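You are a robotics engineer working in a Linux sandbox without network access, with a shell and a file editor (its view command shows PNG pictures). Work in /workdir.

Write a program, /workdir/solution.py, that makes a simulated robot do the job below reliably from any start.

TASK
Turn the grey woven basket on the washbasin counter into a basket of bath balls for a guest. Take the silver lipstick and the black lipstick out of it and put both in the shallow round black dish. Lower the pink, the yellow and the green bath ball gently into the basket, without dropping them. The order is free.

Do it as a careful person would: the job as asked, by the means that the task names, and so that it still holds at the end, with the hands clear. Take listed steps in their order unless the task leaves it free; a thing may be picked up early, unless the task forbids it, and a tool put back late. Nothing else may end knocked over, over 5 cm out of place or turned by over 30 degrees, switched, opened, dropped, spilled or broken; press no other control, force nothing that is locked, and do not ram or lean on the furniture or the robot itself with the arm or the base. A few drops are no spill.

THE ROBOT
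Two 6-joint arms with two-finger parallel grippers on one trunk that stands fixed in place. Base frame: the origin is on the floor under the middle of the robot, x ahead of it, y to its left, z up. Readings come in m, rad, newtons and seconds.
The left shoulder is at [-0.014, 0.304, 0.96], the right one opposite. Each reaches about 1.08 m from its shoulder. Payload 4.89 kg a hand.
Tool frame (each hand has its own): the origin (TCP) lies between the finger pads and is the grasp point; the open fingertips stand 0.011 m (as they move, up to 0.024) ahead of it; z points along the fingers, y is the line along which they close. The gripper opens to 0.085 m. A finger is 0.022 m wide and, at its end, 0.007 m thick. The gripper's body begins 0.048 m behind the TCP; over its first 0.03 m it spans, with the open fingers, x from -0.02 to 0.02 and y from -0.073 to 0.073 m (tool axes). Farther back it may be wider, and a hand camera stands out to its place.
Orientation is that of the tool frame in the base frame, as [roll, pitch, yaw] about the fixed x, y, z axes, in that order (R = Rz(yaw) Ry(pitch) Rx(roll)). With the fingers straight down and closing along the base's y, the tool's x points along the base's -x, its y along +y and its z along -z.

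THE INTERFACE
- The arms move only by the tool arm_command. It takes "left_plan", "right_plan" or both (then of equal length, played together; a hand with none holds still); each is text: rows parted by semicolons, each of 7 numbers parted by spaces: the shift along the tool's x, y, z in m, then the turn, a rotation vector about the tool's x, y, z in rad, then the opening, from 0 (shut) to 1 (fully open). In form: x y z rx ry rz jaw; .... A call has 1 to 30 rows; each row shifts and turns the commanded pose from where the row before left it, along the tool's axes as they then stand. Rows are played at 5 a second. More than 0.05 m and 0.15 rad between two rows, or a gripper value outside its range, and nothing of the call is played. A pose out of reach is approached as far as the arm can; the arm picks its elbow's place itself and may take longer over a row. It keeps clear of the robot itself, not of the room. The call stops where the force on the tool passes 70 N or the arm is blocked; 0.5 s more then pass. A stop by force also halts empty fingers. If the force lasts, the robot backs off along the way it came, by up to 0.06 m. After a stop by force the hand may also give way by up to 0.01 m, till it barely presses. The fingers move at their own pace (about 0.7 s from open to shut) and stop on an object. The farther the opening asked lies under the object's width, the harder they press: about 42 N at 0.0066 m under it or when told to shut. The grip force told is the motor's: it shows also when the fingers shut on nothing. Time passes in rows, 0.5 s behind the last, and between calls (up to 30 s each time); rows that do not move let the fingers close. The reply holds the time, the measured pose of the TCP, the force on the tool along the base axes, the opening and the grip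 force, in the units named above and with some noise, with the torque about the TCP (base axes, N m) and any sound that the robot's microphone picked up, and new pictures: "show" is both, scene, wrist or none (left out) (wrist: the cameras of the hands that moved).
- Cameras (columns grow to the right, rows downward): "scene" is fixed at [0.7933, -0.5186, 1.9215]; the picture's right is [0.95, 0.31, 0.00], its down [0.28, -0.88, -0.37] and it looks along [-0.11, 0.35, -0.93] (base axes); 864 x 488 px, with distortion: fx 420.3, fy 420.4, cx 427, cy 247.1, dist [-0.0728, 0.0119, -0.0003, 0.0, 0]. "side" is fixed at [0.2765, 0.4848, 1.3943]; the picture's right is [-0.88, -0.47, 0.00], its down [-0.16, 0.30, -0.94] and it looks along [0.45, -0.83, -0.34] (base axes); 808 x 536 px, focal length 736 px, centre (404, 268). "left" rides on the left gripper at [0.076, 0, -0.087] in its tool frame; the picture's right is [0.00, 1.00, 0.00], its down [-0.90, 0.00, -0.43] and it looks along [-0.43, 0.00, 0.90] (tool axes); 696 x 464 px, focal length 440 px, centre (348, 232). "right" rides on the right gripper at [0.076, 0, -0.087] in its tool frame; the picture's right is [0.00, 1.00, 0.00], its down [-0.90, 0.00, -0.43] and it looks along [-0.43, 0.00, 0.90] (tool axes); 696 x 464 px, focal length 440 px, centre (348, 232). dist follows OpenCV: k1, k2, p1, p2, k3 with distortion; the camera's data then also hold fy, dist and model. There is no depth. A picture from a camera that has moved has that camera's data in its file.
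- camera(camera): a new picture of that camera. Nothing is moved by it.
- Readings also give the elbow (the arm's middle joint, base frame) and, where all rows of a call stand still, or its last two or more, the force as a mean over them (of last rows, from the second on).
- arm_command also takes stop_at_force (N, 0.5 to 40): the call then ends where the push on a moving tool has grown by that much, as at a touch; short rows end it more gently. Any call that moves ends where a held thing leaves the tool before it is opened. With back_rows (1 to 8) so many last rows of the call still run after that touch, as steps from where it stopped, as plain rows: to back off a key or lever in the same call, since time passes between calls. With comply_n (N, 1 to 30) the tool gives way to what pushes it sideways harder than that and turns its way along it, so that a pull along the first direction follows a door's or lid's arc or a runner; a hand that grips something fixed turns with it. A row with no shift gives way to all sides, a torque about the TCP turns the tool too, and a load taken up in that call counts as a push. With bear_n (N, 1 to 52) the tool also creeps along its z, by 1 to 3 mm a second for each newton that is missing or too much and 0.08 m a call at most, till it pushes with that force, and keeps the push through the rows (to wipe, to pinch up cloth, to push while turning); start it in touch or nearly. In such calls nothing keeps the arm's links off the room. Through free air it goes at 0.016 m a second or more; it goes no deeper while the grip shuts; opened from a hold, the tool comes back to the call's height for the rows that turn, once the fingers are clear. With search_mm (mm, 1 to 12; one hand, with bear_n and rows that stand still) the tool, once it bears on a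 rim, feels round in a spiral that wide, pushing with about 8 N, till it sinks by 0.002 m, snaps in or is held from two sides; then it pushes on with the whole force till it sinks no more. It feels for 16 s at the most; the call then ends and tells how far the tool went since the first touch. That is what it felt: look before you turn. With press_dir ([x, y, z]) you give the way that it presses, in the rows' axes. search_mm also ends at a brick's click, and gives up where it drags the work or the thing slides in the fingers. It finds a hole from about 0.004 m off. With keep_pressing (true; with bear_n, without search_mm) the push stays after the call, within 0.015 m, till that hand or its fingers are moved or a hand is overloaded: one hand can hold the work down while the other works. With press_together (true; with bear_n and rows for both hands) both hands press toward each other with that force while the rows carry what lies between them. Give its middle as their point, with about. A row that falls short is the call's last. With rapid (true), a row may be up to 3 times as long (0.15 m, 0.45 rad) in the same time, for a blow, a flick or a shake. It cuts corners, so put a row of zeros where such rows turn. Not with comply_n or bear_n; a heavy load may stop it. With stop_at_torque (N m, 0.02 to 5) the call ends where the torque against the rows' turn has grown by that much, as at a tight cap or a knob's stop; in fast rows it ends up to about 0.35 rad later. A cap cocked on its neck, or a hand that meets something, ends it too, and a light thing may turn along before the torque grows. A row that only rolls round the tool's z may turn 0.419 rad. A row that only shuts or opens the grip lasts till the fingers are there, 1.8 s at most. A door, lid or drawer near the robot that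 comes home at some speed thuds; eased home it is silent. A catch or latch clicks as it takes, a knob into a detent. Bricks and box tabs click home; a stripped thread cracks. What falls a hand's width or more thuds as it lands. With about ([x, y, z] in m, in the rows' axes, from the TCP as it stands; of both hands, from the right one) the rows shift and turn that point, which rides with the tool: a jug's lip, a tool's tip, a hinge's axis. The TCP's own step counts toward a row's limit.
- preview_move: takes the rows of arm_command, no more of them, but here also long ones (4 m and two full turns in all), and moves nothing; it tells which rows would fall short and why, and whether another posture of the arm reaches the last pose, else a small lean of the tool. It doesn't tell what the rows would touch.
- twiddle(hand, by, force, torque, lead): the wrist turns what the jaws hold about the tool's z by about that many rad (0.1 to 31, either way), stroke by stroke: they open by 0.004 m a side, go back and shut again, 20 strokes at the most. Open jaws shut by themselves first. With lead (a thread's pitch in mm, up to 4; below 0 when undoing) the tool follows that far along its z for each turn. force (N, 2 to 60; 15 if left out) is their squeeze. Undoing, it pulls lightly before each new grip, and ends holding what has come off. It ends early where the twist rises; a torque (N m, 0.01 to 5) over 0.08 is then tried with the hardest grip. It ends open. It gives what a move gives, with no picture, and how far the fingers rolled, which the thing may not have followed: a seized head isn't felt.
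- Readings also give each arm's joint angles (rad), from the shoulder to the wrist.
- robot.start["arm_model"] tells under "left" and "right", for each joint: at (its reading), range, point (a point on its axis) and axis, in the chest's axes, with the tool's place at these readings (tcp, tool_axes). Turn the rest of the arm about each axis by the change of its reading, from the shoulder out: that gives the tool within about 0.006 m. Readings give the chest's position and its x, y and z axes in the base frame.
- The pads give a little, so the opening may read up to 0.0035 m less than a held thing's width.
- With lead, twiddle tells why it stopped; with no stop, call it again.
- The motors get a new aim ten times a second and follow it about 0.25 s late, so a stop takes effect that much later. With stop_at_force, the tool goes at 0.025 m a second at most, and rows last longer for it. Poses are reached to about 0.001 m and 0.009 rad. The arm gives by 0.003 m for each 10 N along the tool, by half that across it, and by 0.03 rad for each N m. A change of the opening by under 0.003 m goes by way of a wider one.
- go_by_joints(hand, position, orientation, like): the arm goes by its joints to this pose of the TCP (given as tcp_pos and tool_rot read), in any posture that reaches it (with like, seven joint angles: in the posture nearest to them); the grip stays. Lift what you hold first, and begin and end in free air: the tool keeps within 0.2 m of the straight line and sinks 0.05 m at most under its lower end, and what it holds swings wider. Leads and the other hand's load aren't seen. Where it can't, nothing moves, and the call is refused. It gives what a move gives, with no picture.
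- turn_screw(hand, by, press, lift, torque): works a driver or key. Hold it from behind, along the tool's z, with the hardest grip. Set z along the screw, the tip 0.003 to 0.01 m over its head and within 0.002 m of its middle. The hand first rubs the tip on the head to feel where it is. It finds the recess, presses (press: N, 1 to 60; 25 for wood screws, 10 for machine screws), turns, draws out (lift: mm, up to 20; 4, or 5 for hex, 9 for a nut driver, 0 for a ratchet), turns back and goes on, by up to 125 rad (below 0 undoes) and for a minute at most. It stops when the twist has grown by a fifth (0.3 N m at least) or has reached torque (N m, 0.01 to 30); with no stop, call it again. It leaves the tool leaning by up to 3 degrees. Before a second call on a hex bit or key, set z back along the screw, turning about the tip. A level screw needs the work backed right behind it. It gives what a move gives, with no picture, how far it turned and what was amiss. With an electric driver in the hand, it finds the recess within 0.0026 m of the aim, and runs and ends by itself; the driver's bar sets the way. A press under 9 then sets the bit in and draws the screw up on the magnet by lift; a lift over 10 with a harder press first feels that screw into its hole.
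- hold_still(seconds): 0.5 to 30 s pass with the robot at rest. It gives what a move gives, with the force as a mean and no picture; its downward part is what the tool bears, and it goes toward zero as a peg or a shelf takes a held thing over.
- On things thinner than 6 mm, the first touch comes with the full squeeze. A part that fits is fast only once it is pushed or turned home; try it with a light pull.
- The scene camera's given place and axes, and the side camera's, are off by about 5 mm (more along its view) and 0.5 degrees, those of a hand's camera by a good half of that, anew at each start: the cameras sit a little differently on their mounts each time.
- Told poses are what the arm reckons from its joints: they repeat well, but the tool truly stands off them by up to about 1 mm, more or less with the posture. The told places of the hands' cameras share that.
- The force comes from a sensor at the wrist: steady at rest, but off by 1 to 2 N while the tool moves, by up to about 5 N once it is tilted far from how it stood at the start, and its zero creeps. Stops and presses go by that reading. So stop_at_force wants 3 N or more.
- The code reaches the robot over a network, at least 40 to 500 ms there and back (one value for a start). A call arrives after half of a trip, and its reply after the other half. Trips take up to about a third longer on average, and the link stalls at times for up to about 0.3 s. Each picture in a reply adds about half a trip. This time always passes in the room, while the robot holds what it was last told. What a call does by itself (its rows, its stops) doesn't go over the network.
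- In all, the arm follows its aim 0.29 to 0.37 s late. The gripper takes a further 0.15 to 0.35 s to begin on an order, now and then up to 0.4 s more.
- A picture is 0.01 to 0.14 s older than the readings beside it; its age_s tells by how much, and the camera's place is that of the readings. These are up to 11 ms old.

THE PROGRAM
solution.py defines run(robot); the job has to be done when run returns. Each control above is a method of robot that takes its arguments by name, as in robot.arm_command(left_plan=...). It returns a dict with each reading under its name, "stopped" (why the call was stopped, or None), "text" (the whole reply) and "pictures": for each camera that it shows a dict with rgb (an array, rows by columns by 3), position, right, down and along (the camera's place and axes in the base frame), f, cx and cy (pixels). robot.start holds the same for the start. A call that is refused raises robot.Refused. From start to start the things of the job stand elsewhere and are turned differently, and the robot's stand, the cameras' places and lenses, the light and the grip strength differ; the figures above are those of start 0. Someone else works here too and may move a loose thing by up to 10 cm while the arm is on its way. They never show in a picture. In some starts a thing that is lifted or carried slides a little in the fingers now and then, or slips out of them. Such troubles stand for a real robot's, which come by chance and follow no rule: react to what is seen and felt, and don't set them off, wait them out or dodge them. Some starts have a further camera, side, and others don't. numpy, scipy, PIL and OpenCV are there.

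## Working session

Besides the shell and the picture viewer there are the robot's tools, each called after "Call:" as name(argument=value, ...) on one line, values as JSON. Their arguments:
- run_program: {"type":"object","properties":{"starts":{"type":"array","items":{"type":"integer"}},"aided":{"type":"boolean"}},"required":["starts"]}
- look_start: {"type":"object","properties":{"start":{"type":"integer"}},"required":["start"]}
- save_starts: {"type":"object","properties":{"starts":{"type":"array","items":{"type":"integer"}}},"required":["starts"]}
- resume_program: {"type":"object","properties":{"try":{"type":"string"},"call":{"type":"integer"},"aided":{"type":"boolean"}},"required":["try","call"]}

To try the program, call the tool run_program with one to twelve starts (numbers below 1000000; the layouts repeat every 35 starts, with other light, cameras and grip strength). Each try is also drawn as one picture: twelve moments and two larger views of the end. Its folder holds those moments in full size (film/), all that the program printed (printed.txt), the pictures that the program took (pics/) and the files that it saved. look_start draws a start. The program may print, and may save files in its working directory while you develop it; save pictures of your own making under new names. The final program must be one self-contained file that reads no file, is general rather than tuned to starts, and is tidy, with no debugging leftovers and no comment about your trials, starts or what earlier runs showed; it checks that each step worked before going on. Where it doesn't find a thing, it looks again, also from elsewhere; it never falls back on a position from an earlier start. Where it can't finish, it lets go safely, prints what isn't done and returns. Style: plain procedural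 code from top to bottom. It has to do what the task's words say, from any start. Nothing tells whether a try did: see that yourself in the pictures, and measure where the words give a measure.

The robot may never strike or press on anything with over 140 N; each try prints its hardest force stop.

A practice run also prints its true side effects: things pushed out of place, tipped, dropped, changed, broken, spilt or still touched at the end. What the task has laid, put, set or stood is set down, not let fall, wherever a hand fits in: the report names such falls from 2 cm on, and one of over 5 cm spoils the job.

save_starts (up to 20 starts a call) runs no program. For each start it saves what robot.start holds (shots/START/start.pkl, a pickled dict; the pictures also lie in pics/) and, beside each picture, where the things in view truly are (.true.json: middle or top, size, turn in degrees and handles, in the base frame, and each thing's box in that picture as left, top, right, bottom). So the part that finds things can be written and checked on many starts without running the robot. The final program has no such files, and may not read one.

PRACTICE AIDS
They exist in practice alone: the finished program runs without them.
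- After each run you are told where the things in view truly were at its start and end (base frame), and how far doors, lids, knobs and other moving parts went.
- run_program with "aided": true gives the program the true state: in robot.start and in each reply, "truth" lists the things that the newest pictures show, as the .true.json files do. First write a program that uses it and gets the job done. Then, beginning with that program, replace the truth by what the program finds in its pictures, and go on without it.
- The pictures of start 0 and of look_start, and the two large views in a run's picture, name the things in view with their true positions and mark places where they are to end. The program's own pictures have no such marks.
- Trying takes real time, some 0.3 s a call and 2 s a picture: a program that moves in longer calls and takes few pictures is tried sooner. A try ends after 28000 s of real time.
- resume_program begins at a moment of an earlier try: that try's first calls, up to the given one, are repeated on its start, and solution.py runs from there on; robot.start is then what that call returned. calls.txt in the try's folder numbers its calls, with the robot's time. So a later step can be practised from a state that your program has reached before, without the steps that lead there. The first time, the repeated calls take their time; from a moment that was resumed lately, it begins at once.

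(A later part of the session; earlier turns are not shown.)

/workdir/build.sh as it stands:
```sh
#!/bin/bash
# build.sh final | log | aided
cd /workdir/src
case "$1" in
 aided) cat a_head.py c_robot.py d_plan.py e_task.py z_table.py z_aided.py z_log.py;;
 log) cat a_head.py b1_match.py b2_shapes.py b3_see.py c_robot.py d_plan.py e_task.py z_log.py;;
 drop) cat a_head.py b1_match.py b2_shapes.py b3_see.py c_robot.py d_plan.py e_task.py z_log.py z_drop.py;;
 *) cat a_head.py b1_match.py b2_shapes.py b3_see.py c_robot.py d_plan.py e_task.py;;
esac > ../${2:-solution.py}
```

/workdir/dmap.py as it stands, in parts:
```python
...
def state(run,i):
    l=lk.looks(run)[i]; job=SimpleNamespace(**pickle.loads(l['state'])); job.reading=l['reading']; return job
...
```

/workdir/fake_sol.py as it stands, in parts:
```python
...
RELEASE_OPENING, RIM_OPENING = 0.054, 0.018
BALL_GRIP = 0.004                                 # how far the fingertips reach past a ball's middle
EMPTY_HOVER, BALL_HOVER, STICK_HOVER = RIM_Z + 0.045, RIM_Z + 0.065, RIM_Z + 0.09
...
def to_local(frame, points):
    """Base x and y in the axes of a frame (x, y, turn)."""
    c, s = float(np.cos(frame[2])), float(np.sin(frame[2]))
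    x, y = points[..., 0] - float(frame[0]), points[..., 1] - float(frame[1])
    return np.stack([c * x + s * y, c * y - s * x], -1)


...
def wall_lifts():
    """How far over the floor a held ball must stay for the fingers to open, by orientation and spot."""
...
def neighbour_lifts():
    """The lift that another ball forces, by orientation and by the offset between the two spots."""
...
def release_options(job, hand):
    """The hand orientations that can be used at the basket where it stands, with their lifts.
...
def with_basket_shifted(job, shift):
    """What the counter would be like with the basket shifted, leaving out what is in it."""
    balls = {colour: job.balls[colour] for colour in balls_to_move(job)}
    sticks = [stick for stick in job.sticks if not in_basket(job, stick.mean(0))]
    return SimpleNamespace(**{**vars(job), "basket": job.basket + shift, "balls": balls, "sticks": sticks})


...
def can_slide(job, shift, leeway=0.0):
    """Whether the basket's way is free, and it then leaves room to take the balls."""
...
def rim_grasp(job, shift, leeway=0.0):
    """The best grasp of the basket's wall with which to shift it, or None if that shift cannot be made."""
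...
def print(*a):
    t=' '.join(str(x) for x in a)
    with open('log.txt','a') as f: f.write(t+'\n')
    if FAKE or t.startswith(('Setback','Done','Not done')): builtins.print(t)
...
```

```bash
cd /workdir; cat t_hold.py; cat t_hold2.py; cat src/z_log.py; cat fake.py
```

```text
import glob,re,numpy as np
rows=[]
for f in sorted(glob.glob('runs/*/log.txt')):
    if int(f[5:8])<13 or int(f[5:8]) in (15,16,17): continue
    L=open(f).read().split('\n'); seq=[]; mode=None
    def flush():
        global seq
        if len(seq)>2: rows.append((f[5:-8],seq))
        seq=[]
    for l in L:
        if l.startswith('== pick_up'): flush(); mode=l
        elif l.startswith('== ') and not l.startswith(('== put_','== recover','== survey')): flush(); mode=None
        m=re.search(r'^#(\d+) t([\d.]+).* w ([\d.]+)',l)
        if m and mode:
            w=float(m[3])
            if ('ball' in mode and .03<w<.0525) or ('stick' in mode and .01<w<.0245): seq.append((int(m[1]),float(m[2]),w*1e3))
            elif seq: flush(); mode=None
    flush()
for kind,test in (('ball',lambda w:w>30),('stick',lambda w:w<30)):
    R=[(r,s) for r,s in rows if test(s[0][2])]
    first=np.array([s[0][2] for r,s in R]); drop=np.array([s[0][2]-min(x[2] for x in s) for r,s in R]); T=np.array([s[-1][1]-s[0][1] for r,s in R])
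    print(kind,len(R),'first',np.percentile(first,[0,5,25,50,75,95,100]).round(1),'drop',np.percentile(drop,[50,75,90,95,99,100]).round(1),'held s',np.percentile(T,[5,50,95]).round())
    for r,s in R:
        if s[0][2]-min(x[2] for x in s)>.35: print('  ',r,s[0][0],[round(x[2],1) for x in s])
import glob,pickle,re,numpy as np,tl
from dmap import *
out=[]
for f in sorted(glob.glob('runs/*/looks.pkl')):
    if int(f[5:8])<13 or int(f[5:8]) in (15,16,17): continue
    L=pickle.load(open(f,'rb')); log=open(f.replace('looks.pkl','log.txt')).read(); W={int(a):float(b) for a,b in re.findall(r'^#(\d+) t.* w ([\d.]+)',log,re.M)}
    prev=None
    for i,l in enumerate(L):
        st=pickle.loads(l['state']); ld=st.get('load')
        if ld and l['truth']:
            h=l['camera']; place,turn=measured_pose(l['reading'],h); name='bath fizzer' if ld.colour else 'lipstick'
            T=[t for t in l['truth'] if t['name']==name and np.linalg.norm(t['centre']-place)<.07]
            if T:
                off=((np.array(T[0]['centre'])-place)@turn-ld.spheres[:,:3].mean(0))*1e3
                c=l['call']; ws=[]
                for k in range(c-1,0,-1):
                    if k in W:
                        if W[k]>(.0525 if ld.colour else .0245): break
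                        ws.append(W[k]*1e3)
                out.append((f[5:-10],i,name,off,ws[-1],ws[0],T[0].get('tilt'),np.degrees(np.arccos(np.clip((turn@ld.up)[2],-1,1))),prev is None))
        prev=ld
pickle.dump(out,open('/tmp/hold.pkl','wb'))
np.set_printoptions(precision=1,suppress=True,linewidth=200)
for name in('bath fizzer','lipstick'):
    R=[o for o in out if o[2]==name and o[8]]; O=np.array([o[3] for o in R]); print(name,len(R)); print(np.percentile(O,[0,5,25,50,75,95,100],axis=0).T)
    m=np.median(O,0)
    for o in R:
        if o[3][2]-m[2]>2.6 or abs(o[3][0])>4 or o[4]-o[5]>.35: print('  ',o[0],o[1],o[3],'w %.1f -> %.1f'%o[4:6],'tilt',o[6],'expected %.0f'%o[7])


import pickle, time, builtins
def print(*a):
    t=' '.join(str(x) for x in a)
    with open('log.txt','a') as f: f.write(t+'\n')
    if FAKE or t.startswith(('Setback','Done','Not done')): builtins.print(t)
class Logged:
    def __init__(s, robot): s.r=robot; s.start=robot.start; s.Refused=robot.Refused; s.n=0; s.log=[]; s.job=None; s.t0=time.process_time()
    def note(s,name,r,kw):
        s.n+=1; j=s.job; h=j.hand if j else 'right'
        if name=='camera':
            p=r['pictures'][kw['camera']]; q=dict(p); q['rgb']=cv2.imencode('.png',p['rgb'])[1]
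            s.log.append(dict(call=s.n,camera=kw['camera'],picture=q,truth=r.get('truth'),reading={k:v for k,v in j.reading.items() if k not in('pictures','truth')},
                 state=pickle.dumps({k:getattr(j,k) for k in vars(j) if k not in('robot','reading')})))
            if not FAKE: pickle.dump(s.log,open('looks.pkl','wb'))
            print('#%d camera %s'%(s.n,kw['camera'])); return r
        extra=[l for l in r['text'].split('\n') if not l.startswith(('left_','right_','chest','clock','right joints','left joints'))]
        if VERBOSE or extra: print('#%d t%.1f cpu%.0f'%(s.n,r['clock'],time.process_time()-s.t0),name[:4],h[0],np.round(r[h+'_tcp_pos'],4).tolist(),np.degrees(r[h+'_tool_rot']).round().tolist(),'F',r[h+'_contact_force'],'w',r[h+'_opening'],[e[:110] for e in extra] or '')
        return r
    def arm_command(s,**kw): return s.note('arm',s.r.arm_command(**kw),kw)
    def hold_still(s,**kw): return s.note('hold',s.r.hold_still(**kw),kw)
    def camera(s,**kw): return s.note('camera',s.r.camera(**kw),kw)
VERBOSE=True; FAKE=False
_begin=begin
def begin(robot):
    w=Logged(robot); job=_begin(w); w.job=job
    if not FAKE: pickle.dump(robot.start,open('start.pkl','wb'))
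    return job
def _trace(name):
    f=globals()[name]
    def g(job,*a,**k):
        t=time.process_time()
        if name not in PLANS: print('==',name,*[getattr(x,'__name__','') for x in a])
        r=f(job,*a,**k)
        if name in PLANS and r is not None:
            ang=np.degrees(Rotation.from_matrix(r.turn).as_euler('ZXY' )); b=job.basket
            lean=np.degrees(np.arccos(-r.turn[2,2]*.999999))
            print('   ',name,r.hand,r.place.round(4),'lean %.0f cost %.2f'%(lean,r.cost),'lift %.1f'%(r.lift*1000) if hasattr(r,'lift') else '','fc %.1f'%r.forecast if hasattr(r,'forecast') else '','%.1fs'%(time.process_time()-t))
        return r
    g.__name__=name; globals()[name]=g
_ps=plan_shift
def plan_shift(job):
    t=time.process_time(); g=_ps(job); print('    freedom %d'%np.exp(freedom(job,np.zeros(3))+1e-9),'' if g is None else 'shift %s -> %d'%(to_local((0,0,job.counter[2]),g).round(3),np.exp(freedom(job,g)+1e-9)),'%.0fs'%(time.process_time()-t)); return g
PLANS=('plan_stick','plan_ball','plan_push','basket_place')
for _n in PLANS+('survey','pick_up','put_stick','put_ball','make_room','shift_basket','recover'): _trace(_n)
_look=look
def look(job):
    t=time.process_time(); _look(job); T=job.robot.log[-1]['truth'] or []; msg=[]
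    place=job.aim[job.hand][0]
    for x in T:
        n=x.get('name',x.get('kind','')); c=np.array(x.get('centre',[0,0,0]))
        if 'woven basket' in n and job.basket is not None: msg.append('bk %.0f'%(1e3*apart(job.basket,c)))
        if 'ring dish' in n and job.dish is not None: msg.append('di %.0f'%(1e3*apart(job.dish,c)))
        if 'fizzer' in n and not (job.load and np.linalg.norm(c-place)<.04): msg.append('b %.0f'%min([999]+[1e3*apart(o,c) for o in job.balls.values()]))
        if 'lipstick' in n and not (job.load and np.linalg.norm(c-place)<.06): msg.append('s %.0f'%min([999]+[1e3*apart(o.mean(0),c) for o in job.sticks]))
    print('    saw[%d]'%(len(job.robot.log)-1),' '.join(msg),'posts',len(job.posts),'MISSING %s'%missing(job) if missing(job) else '','doubt' if job.doubt else '','%.1fs'%(time.process_time()-t))
import sys, time, numpy as np, tl, io, contextlib, traceback
from scipy.spatial.transform import Rotation as Rot
import fake_sol as S
S.FAKE=True
class Fake:
    class Refused(Exception): pass
    def __init__(s,n):
        s.start=tl.load(n); s.T=[dict(t,centre=np.array(t['centre'])) for t in tl.truth(n) if t['name'] in('bath fizzer','lipstick','ring dish','woven basket')]
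        b=[t for t in s.T if t['name']=='woven basket'][0]; s.T=[t for t in s.T if t['name']!='lipstick']
        for q in ((.042,-.02),(.011,.024)): s.T.append(dict(name='lipstick',centre=S.at_height(S.to_base([*b['centre'][:2],np.radians(b['yaw'])],q),.887),size=[.02,.02,.067],tilt=0))
        s.start['truth']=s.truth(); s.pose={h:S.measured_pose(s.start,h) for h in('left','right')}; s.w={h:.085 for h in s.pose}; s.held=None; s.rim=False; s.t=0; s.falls=[]; s.hands=set()
    def truth(s): return [dict(t,centre=list(t['centre'])) for t in s.T]
    def reply(s,stop=None):
        r=dict(stopped=stop,text='',clock=s.t)
        for h,(p,R) in s.pose.items():
            r[h+'_tcp_pos']=p; r[h+'_tool_rot']=Rot.from_matrix(R).as_euler('xyz'); r[h+'_opening']=s.w[h]; r[h+'_contact_force']=0
        return r
    def hold_still(s,seconds): return s.reply()
    def camera(s,camera):
        p,R=s.pose[camera]
        return dict(truth=s.truth(),pictures={camera:dict(rgb=np.zeros((2,2,3),np.uint8),position=p+R@[.076,0,-.087],right=R[:,1],down=R@[-.9,0,-.43],along=R@[-.43,0,.9],f=440,cx=348,cy=232)})
    def arm_command(s,left_plan=None,right_plan=None,stop_at_force=None,show=None):
        h='left' if left_plan else 'right'; rows=[list(map(float,r.split())) for r in (left_plan or right_plan).split(';')]; s.hands.add(h)
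        assert len(rows)<=30
        for r in rows:
            assert np.linalg.norm(r[:3])<=.05 and np.linalg.norm(r[3:6])<=.15,r
            p,R=s.pose[h]; d=R@r[:3]; p=p+d; R=R@Rot.from_rotvec(r[3:6]).as_matrix(); s.pose[h]=(p,R); s.t+=.2; w=r[6]*.085
            b=[t for t in s.T if t['name']=='woven basket'][0]; fr=[*b['centre'][:2],np.radians(b['yaw'])]; tip=p+R[:,2]*.022
            if w==0 and s.held is None and (s.rim or s.w[h]>0 and tip[2]<.935 and abs(np.max(np.abs(S.to_local(fr,tip))-S.BASKET_INNER)-.002)<.004):
                s.rim=True; s.w[h]=.003; Q=R@Rot.from_rotvec(r[3:6]).as_matrix().T; Q=R@Q.T
                for t in s.T:
                    if t is b or np.all(np.abs(S.to_local(fr,t['centre']))<S.BASKET_INNER): z=t['centre'][2]; t['centre']=p+Q@(t['centre']-(p-d)); t['centre'][2]=z
                b['yaw']+=np.degrees(np.arctan2(Q[1,0],Q[0,0])); continue
            s.rim=False
            if s.held is None:
                near=[t for t in s.T if t['name'] in('bath fizzer','lipstick') and np.linalg.norm(t['centre']+[0,0,.028*(t['name']=='lipstick')]-(p+R[:,2]*.015))<.016]
                if w==0 and s.w[h]>0 and near: s.held=(near[0],(near[0]['centre']-p)@R); s.w[h]=near[0]['size'][0]; s.base=near[0]['centre'][2]+(.004 if near[0]['name']!='lipstick' else .001)
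                else: s.w[h]=w
                if w==0 and s.held is None:
                    tip=p+R[:,2]*.022
                    for t in s.T:
                        if t['name']=='bath fizzer' and abs(d[2])<1e-4 and np.linalg.norm(t['centre']-tip)<.036 and d@(t['centre']-tip)>0: t['centre']=t['centre']+d*[1,1,0]
            if s.held is not None:
                t,o=s.held; t['centre']=p+R@o
                if w>0: s.falls.append(round((t['centre'][2]-s.base)*1000)); t['centre'][2]=s.base; s.held=None; s.w[h]=w
                elif stop_at_force and d[2]<0 and t['centre'][2]<s.base: 
                    s.pose[h]=(p+[0,0,s.base-t['centre'][2]],R); return s.reply('touch')
        s.t+=.5
        return s.reply()
if __name__=='__main__':
    S.VERBOSE=False
    for n in map(int,sys.argv[1:]):
        f=Fake(n); t=time.time(); out=io.StringIO()
        with contextlib.redirect_stdout(out):
            try: S.run(f)
            except Exception: traceback.print_exc(file=out)
        open('/tmp/fake_%d.txt'%n,'w').write(out.getvalue()); L=out.getvalue().strip().split('\n')
        print(n,'cpu %.0f sim %.0f'%(time.time()-t,f.t),f.hands,'falls',f.falls,[l[9:] for l in L if l.startswith('Setback')][:3],L[-1][:150],flush=True)
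```

```bash
cd /workdir; ls runs | tail -20; ls runs/033_start7011; sed -n 100,125p runs/033_start7011/calls.txt | cut -c1-260; python3 t_hold.py
```

```text
032_start3528
032_start3533
032_start3598
032_start3668
032_start60
033_start7000
033_start7001
033_start7002
033_start7004
033_start7005
033_start7006
033_start7007
033_start7008
033_start7009
033_start7011
033_start7012
033_start7013
034_start7011
035_start7002
035_start7011
calls.txt
film
film.png
pics
printed.txt
solution.py
100 207.5 s arm_command
101 211.2 s arm_command
102 212.9 s arm_command
103 214.6 s arm_command
104 216.1 s arm_command
105 221.4 s arm_command
106 221.7 s camera
107 229.6 s arm_command
108 231.2 s arm_command
109 231.4 s camera
110 233.3 s arm_command
111 238.0 s arm_command
112 239.7 s arm_command
113 242.0 s arm_command
114 244.4 s arm_command
115 246.2 s arm_command
116 250.1 s arm_command
117 250.3 s camera
118 252.2 s arm_command
119 255.1 s arm_command
120 256.8 s hold_still
121 258.1 s arm_command
122 260.5 s arm_command
123 260.7 s camera
124 268.1 s arm_command
125 269.8 s arm_command
ball 171 first [47.6 48.  48.8 49.3 49.7 50.4 51.2] drop [0.  0.  0.4 1.4 2.6 2.8] held s [13. 16. 22.]
   013_start28 82 [50.4, 50.4, 50.4, 50.4, 50.4, 50.4, 48.1]
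   013_start3 147 [49.2, 47.2, 47.2, 47.2, 47.2, 47.2, 47.2, 47.2]
   013_start33 179 [48.8, 48.8, 48.8, 48.4, 48.4, 48.4, 48.4, 48.4, 48.4]
   013_start4 129 [49.7, 49.7, 49.7, 49.2, 49.2, 49.2, 49.2, 49.2]
   014_start45 129 [50.8, 50.8, 50.8, 50.8, 50.8, 50.3, 50.3, 50.3]
   014_start48 99 [49.6, 49.6, 49.6, 49.2, 49.2, 49.2, 49.2]
   018_start52 106 [49.7, 49.7, 49.7, 49.2, 49.2, 49.2, 49.2]
   018_start64 97 [48.5, 47.1, 47.1, 47.1, 47.1, 47.1, 47.1]
   021_start89 121 [49.7, 48.2, 48.2, 48.2, 48.2, 48.2, 48.2, 48.2]
   026_start2111 95 [49.0, 49.0, 48.6, 48.6, 48.6, 48.6, 48.6]
   031_start3503 148 [49.2, 49.2, 49.2, 46.4, 46.4, 46.4, 46.4, 46.4]
   031_start3510 127 [49.6, 49.6, 49.6, 49.6, 49.6, 49.1, 49.1, 49.1]
   031_start3533 126 [49.0, 46.8, 46.8, 46.8, 46.8, 46.8, 46.8, 46.8]
   031_start3533 171 [49.0, 48.2, 48.2, 48.2, 48.2, 48.2, 48.2, 48.2, 48.2]
   031_start3563 167 [49.3, 46.7, 46.7, 46.7, 46.7, 46.7, 46.7]
   031_start3598 130 [48.9, 48.9, 48.4, 48.4, 48.4, 48.4, 48.4, 48.4]
   031_start3598 187 [48.9, 46.3, 46.3, 46.3, 46.3, 46.3, 46.3]
   032_start3533 126 [49.0, 46.8, 46.8, 46.8, 46.8, 46.8, 46.8, 46.8]
   032_start3533 158 [49.7, 49.0, 49.0, 49.0, 49.0, 49.0, 49.0]
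   032_start3598 168 [51.2, 50.7, 50.7, 50.7, 50.7, 49.9, 49.9, 49.9]
stick 127 first [20.3 20.3 20.7 20.8 20.8 20.9 20.9] drop [0.  0.  0.  0.  0.  0.4] held s [13. 16. 20.]
   032_start3668 62 [20.8, 20.8, 20.4, 20.4, 20.4, 20.4, 20.4]
```

```bash
cd /workdir; python3 t_hold2.py 2>&1 | tail -50
```

```text
bath fizzer 177
[[-2.8 -2.  -0.9 -0.2  0.5  1.7  4.2]
 [-4.  -2.3 -1.  -0.2  0.4  1.9  2.5]
 [-3.  -2.2 -1.5 -1.1 -0.5  0.8  4.4]]
   013_start28 27 [ 4.2 -1.   0.8] w 49.7 -> 49.7 tilt 13 expected 13
   013_start3 30 [1.7 2.5 2.7] w 49.2 -> 47.2 tilt 8 expected 2
   013_start33 37 [-1.3 -1.3  1.5] w 48.8 -> 48.4 tilt 23 expected 23
   013_start4 26 [-0.2 -0.5 -1.1] w 49.7 -> 49.2 tilt 41 expected 41
   014_start48 21 [-0.6  1.6 -0.7] w 49.6 -> 49.2 tilt 2 expected 2
   018_start52 25 [ 0.3 -1.9 -1.6] w 49.7 -> 49.2 tilt 2 expected 2
   018_start64 21 [1.  1.1 0.9] w 48.5 -> 47.1 tilt 0 expected 2
   021_start89 26 [1.1 0.9 0.7] w 49.7 -> 48.2 tilt 13 expected 12
   026_start2111 21 [ 0.3 -1.4 -1.8] w 49.0 -> 48.6 tilt 2 expected 2
   031_start3503 30 [-1.5  1.6  2.9] w 49.2 -> 46.4 tilt 10 expected 2
   031_start3533 26 [ 0.5 -1.8  3.3] w 49.0 -> 46.8 tilt 8 expected 2
   031_start3533 34 [-0.7 -2.   0.2] w 49.0 -> 48.2 tilt 23 expected 23
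   031_start3563 34 [1.5 2.4 3.8] w 49.3 -> 46.7 tilt 16 expected 8
   031_start3598 25 [ 1.2 -1.6  0.2] w 48.9 -> 48.4 tilt 2 expected 2
   031_start3598 34 [1.8 2.1 4.4] w 48.9 -> 46.3 tilt 11 expected 2
   032_start3533 26 [ 0.1 -2.   1.9] w 49.0 -> 46.8 tilt 9 expected 2
   032_start3533 31 [-0.3 -2.   0.1] w 49.7 -> 49.0 tilt 23 expected 23
   032_start3598 31 [ 2.5 -1.5 -2.3] w 51.2 -> 50.7 tilt 20 expected 20
lipstick 144
[[-3.8 -2.6 -1.1  0.2  1.3  2.5  5.6]
 [-1.8 -1.4 -0.5  0.1  0.4  1.   1.6]
 [-0.2  1.2  2.   2.5  2.9  3.6  4.1]]
   031_start3503 15 [ 5.6 -0.6 -0.2] w 20.3 -> 20.3 tilt 0 expected 0
   031_start3598 10 [4.5 0.4 0.3] w 20.8 -> 20.8 tilt 1 expected 0
   032_start3668 13 [-1.4  0.1  2.6] w 20.8 -> 20.4 tilt 1 expected 0
```

```bash
cd /workdir; cp -r src src_v3; ./build.sh aided fake_sol.py; sed -i 's/^BALL_GRIP = 0.004/BALL_GRIP = 0.008/' fake_sol.py; python3 fake.py 28; cat /tmp/fake_28.txt | cut -c1-200 | grep -v saw | head -70
```

```text
28 cpu 20 sim 97 {'right', 'left'} falls [0, 0, 0] ['no clear pose to take a bath ball', 'no clear pose to take a bath ball', 'no clear pose to take a bath ball'] Not done: the pink bath ball is not in the basket; the yellow bath ball is not in the basket; the green bath ball is not in the basket
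layout 28
== survey
#1 t4.3 cpu0 arm r [0.7482, 0.1632, 1.1691] [180.0, -30.0, 60.0] F 0 w 0.085 ['']
#2 camera right
    basket [  0.8     0.26  -90.007] balls in []
    freedom 1  3s
== pick_up plan_stick
    plan_stick left [0.8171 0.2437 0.9313] lean 32 cost 8.64   1.3s
#3 t8.6 cpu4 arm r [0.3877, -0.0221, 1.1997] [180.0, -0.0, -180.0] F 0 w 0.085 ['']
#4 t9.5 cpu4 arm l [0.4308, 0.358, 1.2945] [180.0, 0.0, 180.0] F 0 w 0.02799985 ['']
#5 t12.6 cpu4 arm l [0.8172, 0.2437, 0.983] [180.0, 32.0, -143.0] F 0 w 0.02799985 ['']
#6 camera left
    basket [  0.8     0.26  -90.007] balls in []
    plan_stick left [0.8171 0.2437 0.9313] lean 32 cost 6.76   1.2s
#7 t13.3 cpu5 arm l [0.8172, 0.2437, 0.983] [180.0, 32.0, -143.0] F 0 w 0.02799985 ['']
#8 t15.8 cpu5 arm l [0.8171, 0.2437, 0.9353] [180.0, 32.0, -143.0] F 0 w 0.02799985 ['']
#9 t16.9 cpu5 arm l [0.8171, 0.2437, 0.9313] [180.0, 32.0, -143.0] F 0 w 0.02799985 ['']
#10 t17.8 cpu5 arm l [0.8171, 0.2437, 0.9313] [180.0, 32.0, -143.0] F 0 w 0.02 ['']
#11 t19.1 cpu5 arm l [0.8171, 0.2437, 0.9613] [180.0, 32.0, -143.0] F 0 w 0.02 ['']
#12 t20.4 cpu5 arm l [0.8171, 0.2437, 1.028] [180.0, 32.0, -143.0] F 0 w 0.02 ['']
== put_stick
#13 t21.7 cpu6 arm l [0.933, 0.2175, 1.028] [-180.0, 32.0, -140.0] F 0 w 0.02 ['']
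#14 camera left
    stick in hand [16.2  0.  42.2] expected [16.2  0.  42.2]
    basket [  0.8     0.26  -90.007] balls in []
#15 t22.4 cpu6 arm l [0.933, 0.2175, 1.028] [-180.0, 32.0, -140.0] F 0 w 0.02 ['']
#16 t26.1 cpu6 arm l [0.9329, 0.2175, 0.9529] [-180.0, 32.0, -140.0] F 0 w 0.02 ['']
#17 camera left
    stick in hand [16.2  0.  42.1] expected [16.2  0.  42.2]
    basket [  0.8     0.26  -90.007] balls in []
#18 t28.3 cpu6 arm l [0.933, 0.2175, 0.9323] [-180.0, 32.0, -140.0] F 0 w 0.02 ['']
#19 t29.2 cpu6 arm l [0.933, 0.2175, 0.9323] [-180.0, 32.0, -140.0] F 0 w 0.0299999 ['']
#20 t30.5 cpu6 arm l [0.9329, 0.2175, 0.9623] [-180.0, 32.0, -140.0] F 0 w 0.0299999 ['']
#21 t31.4 cpu6 arm l [0.9329, 0.2175, 0.983] [-180.0, 32.0, -140.0] F 0 w 0.0299999 ['']
#22 camera left
    basket [  0.8     0.26  -90.007] balls in []
    freedom 1  1s
== pick_up plan_stick
    plan_stick left [0.78   0.2168 0.9342] lean 18 cost 10.74   0.6s
#23 t32.3 cpu7 arm l [0.9329, 0.2175, 0.983] [-180.0, 32.0, -140.0] F 0 w 0.02799985 ['']
#24 t34.4 cpu7 arm l [0.78, 0.2168, 0.983] [-180.0, 18.0, -90.0] F 0 w 0.02799985 ['']
#25 camera left
    basket [  0.8     0.26  -90.007] balls in []
    plan_stick left [0.78   0.2168 0.9342] lean 18 cost 9.79   0.6s
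#26 t35.1 cpu8 arm l [0.78, 0.2168, 0.983] [-180.0, 18.0, -90.0] F 0 w 0.02799985 ['']
#27 t37.4 cpu8 arm l [0.78, 0.2167, 0.9382] [-180.0, 18.0, -90.0] F 0 w 0.02799985 ['']
#28 t38.3 cpu8 arm l [0.78, 0.2168, 0.9342] [-180.0, 18.0, -90.0] F 0 w 0.02799985 ['']
#29 t39.2 cpu8 arm l [0.78, 0.2168, 0.9342] [-180.0, 18.0, -90.0] F 0 w 0.02 ['']
#30 t40.5 cpu8 arm l [0.78, 0.2168, 0.9642] [-180.0, 18.0, -90.0] F 0 w 0.02 ['']
#31 t41.8 cpu8 arm l [0.78, 0.2168, 1.028] [-180.0, 18.0, -90.0] F 0 w 0.02 ['']
== put_stick
#32 t42.7 cpu8 arm l [0.8, 0.2428, 1.028] [-180.0, 18.0, -90.0] F 0 w 0.02 ['']
#33 camera left
    stick in hand [13.4 -0.  45.3] expected [13.4 -0.  45.3]
    basket [  0.8     0.26  -90.007] balls in []
#34 t43.4 cpu8 arm l [0.8, 0.2428, 1.028] [-180.0, 18.0, -90.0] F 0 w 0.02 ['']
#35 t46.9 cpu8 arm l [0.8, 0.2428, 0.9547] [-180.0, 18.0, -90.0] F 0 w 0.02 ['']
#36 t48.9 cpu8 arm l [0.8, 0.2428, 0.9352] [-180.0, 18.0, -90.0] F 0 w 0.02 ['']
#37 t49.8 cpu8 arm l [0.8, 0.2428, 0.9352] [-180.0, 18.0, -90.0] F 0 w 0.0299999 ['']
#38 t51.1 cpu8 arm l [0.8, 0.2428, 0.9652] [-180.0, 18.0, -90.0] F 0 w 0.0299999 ['']
#39 t51.8 cpu8 arm l [0.8, 0.2428, 0.983] [-180.0, 18.0, -90.0] F 0 w 0.0299999 ['']
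#40 camera left
    basket [  0.8     0.26  -90.007] balls in []
    freedom 1  1s
== pick_up plan_stick
    plan_stick left [0.8    0.234  0.9313] lean 38 cost 4.16   0.7s
#41 t52.9 cpu10 arm l [0.8, 0.234, 0.983] [-180.0, 38.0, -90.0] F 0 w 0.0299999 ['']
#42 t53.8 cpu10 arm l [0.8, 0.234, 0.983] [-180.0, 38.0, -90.0] F 0 w 0.034 ['']
#43 camera left
    basket [  0.8     0.26  -90.007] balls in []
```

```bash
cd /workdir; grep -v '^#' /tmp/fake_28.txt | cut -c1-200 | grep -v 'saw\|balls in\|in hand' | tail -40; cat dmap.py; cat src/z_aided.py | head -80
```

```text
    basket_place left [0.8061 0.2529 0.949 ] lean 46 cost inf lift 63.8  0.0s
    basket_place right [0.8061 0.2529 0.949 ] lean 46 cost inf lift 63.8  0.0s
== recover 
Setback: no clear pose to take a bath ball
== survey
    freedom 1  1s
== pick_up plan_ball
    basket_place left [0.8061 0.2529 0.949 ] lean 46 cost inf lift 63.8  0.0s
    basket_place right [0.8061 0.2529 0.949 ] lean 46 cost inf lift 63.8  0.0s
== recover 
Setback: no clear pose to take a bath ball
== survey
    freedom 1  1s
== pick_up plan_ball
    basket_place left [0.8061 0.2529 0.949 ] lean 46 cost inf lift 63.8  0.0s
    basket_place right [0.8061 0.2529 0.949 ] lean 46 cost inf lift 63.8  0.0s
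== recover 
Setback: no clear pose to take a bath ball
== survey
    freedom 1  1s
== pick_up plan_ball
    basket_place left [0.8061 0.2529 0.949 ] lean 46 cost inf lift 63.8  0.0s
    basket_place right [0.8061 0.2529 0.949 ] lean 46 cost inf lift 63.8  0.0s
== recover 
Setback: no clear pose to take a bath ball
== survey
    freedom 1  1s
== pick_up plan_ball
    basket_place left [0.8061 0.2529 0.949 ] lean 46 cost inf lift 63.8  0.0s
    basket_place right [0.8061 0.2529 0.949 ] lean 46 cost inf lift 63.8  0.0s
== recover 
Setback: no clear pose to take a bath ball
== survey
    freedom 1  1s
== pick_up plan_ball
    basket_place left [0.8061 0.2529 0.949 ] lean 46 cost inf lift 63.8  0.0s
    basket_place right [0.8061 0.2529 0.949 ] lean 46 cost inf lift 63.8  0.0s
== recover 
Setback: no clear pose to take a bath ball
Not done: the pink bath ball is not in the basket; the yellow bath ball is not in the basket; the green bath ball is not in the basket
import sys, pickle, time, lk
exec(''.join(open(f'src/{f}.py').read() for f in 'a_head b1_match b2_shapes b3_see c_robot d_plan e_task'.split()))
np.set_printoptions(precision=1,suppress=True,linewidth=200)
def state(run,i):
    l=lk.looks(run)[i]; job=SimpleNamespace(**pickle.loads(l['state'])); job.reading=l['reading']; return job
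if __name__=='__main__':
    job=state(sys.argv[1],int(sys.argv[2])); job.failed_poses=[]; job.load=None
    print('dish',job.dish,'counter',job.counter,'posts',np.round((np.array(job.posts)-job.dish)*1000))
    job.sticks=[]
    g=np.arange(-3,4)*.01; spots=job.dish+combinations(g,g)
    stick=np.array([[.8,.25,FLOOR_Z],[.8,.25,STICK_TOP_Z]])
    for hand in job.arms:
      for lean in np.radians([-56,-50,-44,-38,-32,-26,-18,-10,0,10,18,26,32,38,44,50,56]):
        turn=hand_turns([[0,0,lean]])[0]; place=stick[1]-.011*UP-(tip_ahead(2*STICK_RADIUS)-.011)*turn[:,2]
        load=stick_load(stick,place,turn)
        heading, spot = combinations(headings(72), np.arange(len(spots))).T; spot=spot.astype(int)
        turns = (Rotation.from_euler("z", heading[:, None]) * Rotation.align_vectors([UP], [load.up])[0]).as_matrix()
        lowest = np.min(load.spheres[:, :3] @ load.up - load.spheres[:, 3])
        places = at_height(spots[spot] - (turns @ load.spheres[:, :3].mean(0))[:, :2], DISH_FLOOR_Z - lowest)
        cost = rate(job, hand, places + 0.004 * UP, turns, .03, load.carry, 0.008, load.source, load.spheres).reshape(72,7,7)
        n=np.isfinite(cost).sum(0)
        if n.sum(): print(hand,round(np.degrees(lean)),'n',n.sum(),'min %.1f'%cost.min()); print('\n'.join(' '.join('%2d'%v if v else ' .' for v in r) for r in n[::-1,::-1]))


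def pieces(*lines):
    """Cut lines, each given by its points, into straight pieces: an array of piece, end and coordinate."""
    return np.concatenate([np.stack([line[..., :-1, :], line[..., 1:, :]], -2) for line in lines], -3)


def moved_by(frames, outline):
    """An outline of local x, y and height, put in many frames (x, y, turn)."""
    flat = to_base(frames.T[:, :, None, None], outline)
    return at_height(flat, outline[..., 2])
def rim_outline(margin, count):
    """A rectangle round the basket's opening, without the rounded corners."""
    corners = np.array([(1, 1), (-1, 1), (-1, -1), (1, -1), (1, 1)]) * (BASKET_INNER + margin)
    sides = [np.linspace(0.94 * a + 0.06 * b, 0.06 * a + 0.94 * b, count + 1) for a, b in zip(corners, corners[1:])]
    return pieces(*at_height(sides, RIM_Z))


def _names(truth,name): return [t for t in truth if t['name']==name]
def _proj(p,P):
    d=np.asarray(P)-p['position']; z=d@p['along']; return np.array([p['f']*(d@p['right'])/z+p['cx'],p['f']*(d@p['down'])/z+p['cy']])
def _absorb(job,truth,pic):
    tcp=job.aim[job.hand][0]; turn=job.aim[job.hand][1]
    def inview(P):
        if pic is None: return True
        q=_proj(pic,P); return 30<q[0]<666 and 30<q[1]<250
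    b=_names(truth,'woven basket')
    if b: job.basket=np.array([*b[0]['centre'][:2],np.radians(b[0]['yaw'])])
    elif job.basket is not None and inview(at_height(job.basket,RIM_Z)): job.basket=None
    d=_names(truth,'ring dish')
    if d:
        f=[*d[0]['centre'][:2],np.radians(d[0]['yaw'])]
        job.dish=to_base(f,(-0.0007,0.0018)); job.posts=[to_base(f,POST_LOCAL)]
    seen=[np.array(t['centre'])-[0,0,.002] for t in _names(truth,'bath fizzer')]
    if job.load and job.load.colour:
        held=[s for s in seen if np.linalg.norm(s-tcp)<0.04]
        if held:
            c=(held[0]-tcp)@turn; print('    ball in hand',(c*1000).round(1))
        seen=[s for s in seen if np.linalg.norm(s-tcp)>=0.04]
    old=dict(job.balls); new={}
    for c in list(old):
        m=[i for i,s in enumerate(seen) if np.linalg.norm(s-old[c])<0.02]
        if m: new[c]=seen.pop(m[0]); del old[c]
    for s in seen:
        free=[c for c in COLOURS if c not in new and not(job.load and job.load.colour==c)]
        if not free: continue
        c=min(free,key=lambda c: np.linalg.norm(old[c]-s) if c in old else 0.11)
        if c in old: print('    BALL MOVED',old[c],s)
        new[c]=s; old.pop(c,None)
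    new.update({c:s for c,s in old.items() if not inview(s) or in_basket(job,s)})
    job.balls=new
    sticks=[]; caps=_names(truth,'lipstick cap')
    for t in _names(truth,'lipstick'):
        c=np.array(t['centre']); cap=[np.array(k['centre']) for k in caps if np.linalg.norm(np.array(k['centre'])-c)<0.021]
        ax=unit(cap[0]-c) if cap and t['tilt']>5 else UP
        if t['tilt']>5: print('    TILTED',t,caps)
        if job.load and not job.load.colour and np.linalg.norm(c-tcp)<0.06:
            print('    stick in hand',((c-tcp)@turn*1000).round(1),'expected',(job.load.ends.T@[.535,.465]*1000).round(1)); continue
        sticks.append(np.array([c-0.0335*ax,c+0.0385*ax]))
    for s in job.sticks:
        if all(apart(s.mean(0),k.mean(0))>0.015 for k in sticks) and len(sticks)+bool(job.load and not job.load.colour)<2 and (not inview(s[1]) or job.load): sticks.append(s)
    job.sticks=sticks
    if job.basket_home is None and sticks_in_basket(job): job.basket_home=job.basket
POST_LOCAL=(0.052,0.014)
def first_look(job):
    truth=job.robot.start['truth']
    b=_names(truth,'woven basket')[0]['centre']; d=_names(truth,'ring dish')[0]['centre']
    k=np.argmin(np.linalg.norm(LAYOUTS[:,:4]-[*b[:2],*d[:2]],axis=1)); print('layout',k)
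    job.counter=LAYOUTS[k,4:]; job.doubt=0; _absorb(job,truth,None)
def look(job):
    r=job.robot.camera(camera=job.hand); _absorb(job,r['truth'],r['pictures'][job.hand])
    if job.basket is not None:
        print('    basket',(job.basket*[1,1,57.3]).round(3),'balls in',[(to_local(job.basket,b)*1000).round().tolist()+[round(b[2],3)] for b in job.balls.values() if in_basket(job,b)])
```

```bash
cd /workdir; cat > t_28.py <<'E'
import sys
from dmap import *
run='032_start3598'
for G in (.004,.006,.007,.008):
    import dmap; dmap.BALL_GRIP=G; wall_lifts.cache_clear(); neighbour_lifts.cache_clear()
    job=state(run,2); job.failed_poses=[]; job.load=None; job.sticks=[]
    print('G',G,'basket',job.basket,'counter',job.counter, 'local',to_local(job.counter,job.basket))
    for dy in np.arange(6,-7,-2)*.012:
        row=''
        for dx in np.arange(-6,7,2)*.012:
            s=np.array([dx,dy,0]); j=with_basket_shifted(job,s)
            o=[release_options(j,h) for h in job.arms]
            row+=' %3d/%3d%s'%(o[0].low_ones,o[1].low_ones,'*' if can_slide(job,s) and rim_grasp(job,s) else ('s' if can_slide(job,s) else ' '))
        print('%4d'%(dy*1e3),row)
E
time python3 t_28.py; grep -h 'freedom\|basket_place\|Setb' runs/032_start3598/log.txt | uniq | head -40
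```

```text
G 0.004 basket [0.8 0.3 1.6] counter [ 1.1  0.4 -0. ] local [-0.3 -0.1]
  72    0/  0    0/  0    0/  0    0/  0    0/  0    0/  0    0/  0 
  48    0/  0    0/  0    0/  0*   0/  0*   0/  0*   0/  0*   0/  0 
  24   18/  0    2/  0    0/  0*   0/  0*   0/  0*   0/  0*   0/  0 
   0   47/  4   20/  4    2/  4*   0/  4*   0/  4*   0/  4*   0/  2 
 -24   92/ 24   47/ 24   18/ 24    2/ 22    0/ 22    0/ 14    0/ 10 
 -48  164/125   88/122   45/112   19/108    2/ 95    0/ 86    0/ 67 
 -72  224/250  153/240   81/229   46/211   16/185    0/165    0/126 
G 0.006 basket [0.8 0.3 1.6] counter [ 1.1  0.4 -0. ] local [-0.3 -0.1]
  72    0/  0    0/  0    0/  0    0/  0    0/  0    0/  0    0/  0 
  48    0/  0    0/  0    0/  0*   0/  0*   0/  0*   0/  0*   0/  0 
  24   10/  0    2/  0    0/  0*   0/  0*   0/  0*   0/  0*   0/  0 
   0   31/  0   12/  0    2/  0*   0/  0*   0/  0*   0/  0*   0/  0 
 -24   68/ 20   33/ 20   14/ 20    2/ 18    0/ 18    0/ 10    0/  8 
 -48  124/ 90   67/ 84   30/ 82   13/ 81    2/ 66    0/ 59    0/ 50 
 -72  176/205  116/198   61/193   28/177   11/155    0/138    0/109 
G 0.007 basket [0.8 0.3 1.6] counter [ 1.1  0.4 -0. ] local [-0.3 -0.1]
  72    0/  0    0/  0    0/  0    0/  0    0/  0    0/  0    0/  0 
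  48    0/  0    0/  0    0/  0*   0/  0*   0/  0*   0/  0*   0/  0 
  24    8/  0    2/  0    0/  0*   0/  0*   0/  0*   0/  0*   0/  0 
   0   20/  0    9/  0    2/  0*   0/  0*   0/  0*   0/  0*   0/  0 
 -24   46/  8   20/  8    9/  8    2/  8    0/  8    0/  4    0/  2 
 -48   81/ 70   45/ 68   18/ 66    7/ 65    2/ 50    0/ 45    0/ 38 
 -72  115/170   73/164   41/160   16/146    6/130    0/111    0/ 87 
G 0.008 basket [0.8 0.3 1.6] counter [ 1.1  0.4 -0. ] local [-0.3 -0.1]
  72    0/  0    0/  0    0/  0    0/  0    0/  0    0/  0    0/  0 
  48    0/  0    0/  0    0/  0*   0/  0*   0/  0*   0/  0*   0/  0 
  24    2/  0    0/  0    0/  0*   0/  0*   0/  0*   0/  0*   0/  0 
   0   13/  0    3/  0    0/  0*   0/  0*   0/  0*   0/  0*   0/  0 
 -24   37/  4   13/  4    2/  4    0/  4    0/  4    0/  2    0/  0 
 -48   66/ 60   35/ 59   12/ 55    1/ 56    0/ 43    0/ 40    0/ 33 
 -72   97/149   57/145   28/147   10/137    0/118    0/103    0/ 79 
    freedom 4 shift [ 0.    -0.012] -> 8 6s
    freedom 6 shift [-0.024 -0.   ] -> 10 5s
    freedom 10  3s
    freedom 12  3s
    basket_place left [0.7768 0.265  0.9101] lean 27 cost 12.56 lift 18.8  0.2s
    basket_place left [0.777  0.2656 0.9101] lean 27 cost 12.61 lift 18.8  0.2s
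    basket_place left [0.777  0.2656 0.9101] lean 27 cost 11.82 lift 18.8  0.2s
    basket_place left [0.777  0.2656 0.9101] lean 27 cost 11.39 lift 18.8  0.1s
    freedom 10 shift [-0.012 -0.012] -> 35 5s
    freedom 39  4s
    freedom 38  4s
    basket_place right [0.7574 0.2303 0.9176] lean 36 cost 37.78 lift 27.8  0.1s
    basket_place right [0.7579 0.2306 0.9176] lean 36 cost 36.69 lift 27.8  0.1s
    basket_place right [0.7579 0.2306 0.9176] lean 36 cost 35.46 lift 27.8  0.2s
    basket_place right [0.7583 0.2294 0.9176] lean 36 cost 34.99 lift 27.8  0.2s
    freedom 41 shift [-0.072 -0.013] -> 235 11s
    freedom 238  8s
    basket_place right [0.661  0.2065 0.9271] lean 27 cost 37.58 lift 35.8  0.1s
    basket_place left [0.6638 0.2058 0.9307] lean 13 cost 41.52 lift 38.0  0.2s
    basket_place left [0.6826 0.1862 0.9307] lean 13 cost 41.00 lift 38.0  0.2s
    basket_place right [0.661  0.2065 0.9271] lean 27 cost 38.07 lift 35.8  0.1s
    basket_place left [0.6813 0.1829 0.9297] lean 24 cost 41.25 lift 38.0  0.2s
    basket_place left [0.683  0.1872 0.9282] lean 13 cost 36.55 lift 35.5  0.2s
real	0m26.518s
user	0m24.930s
sys	0m1.784s
```

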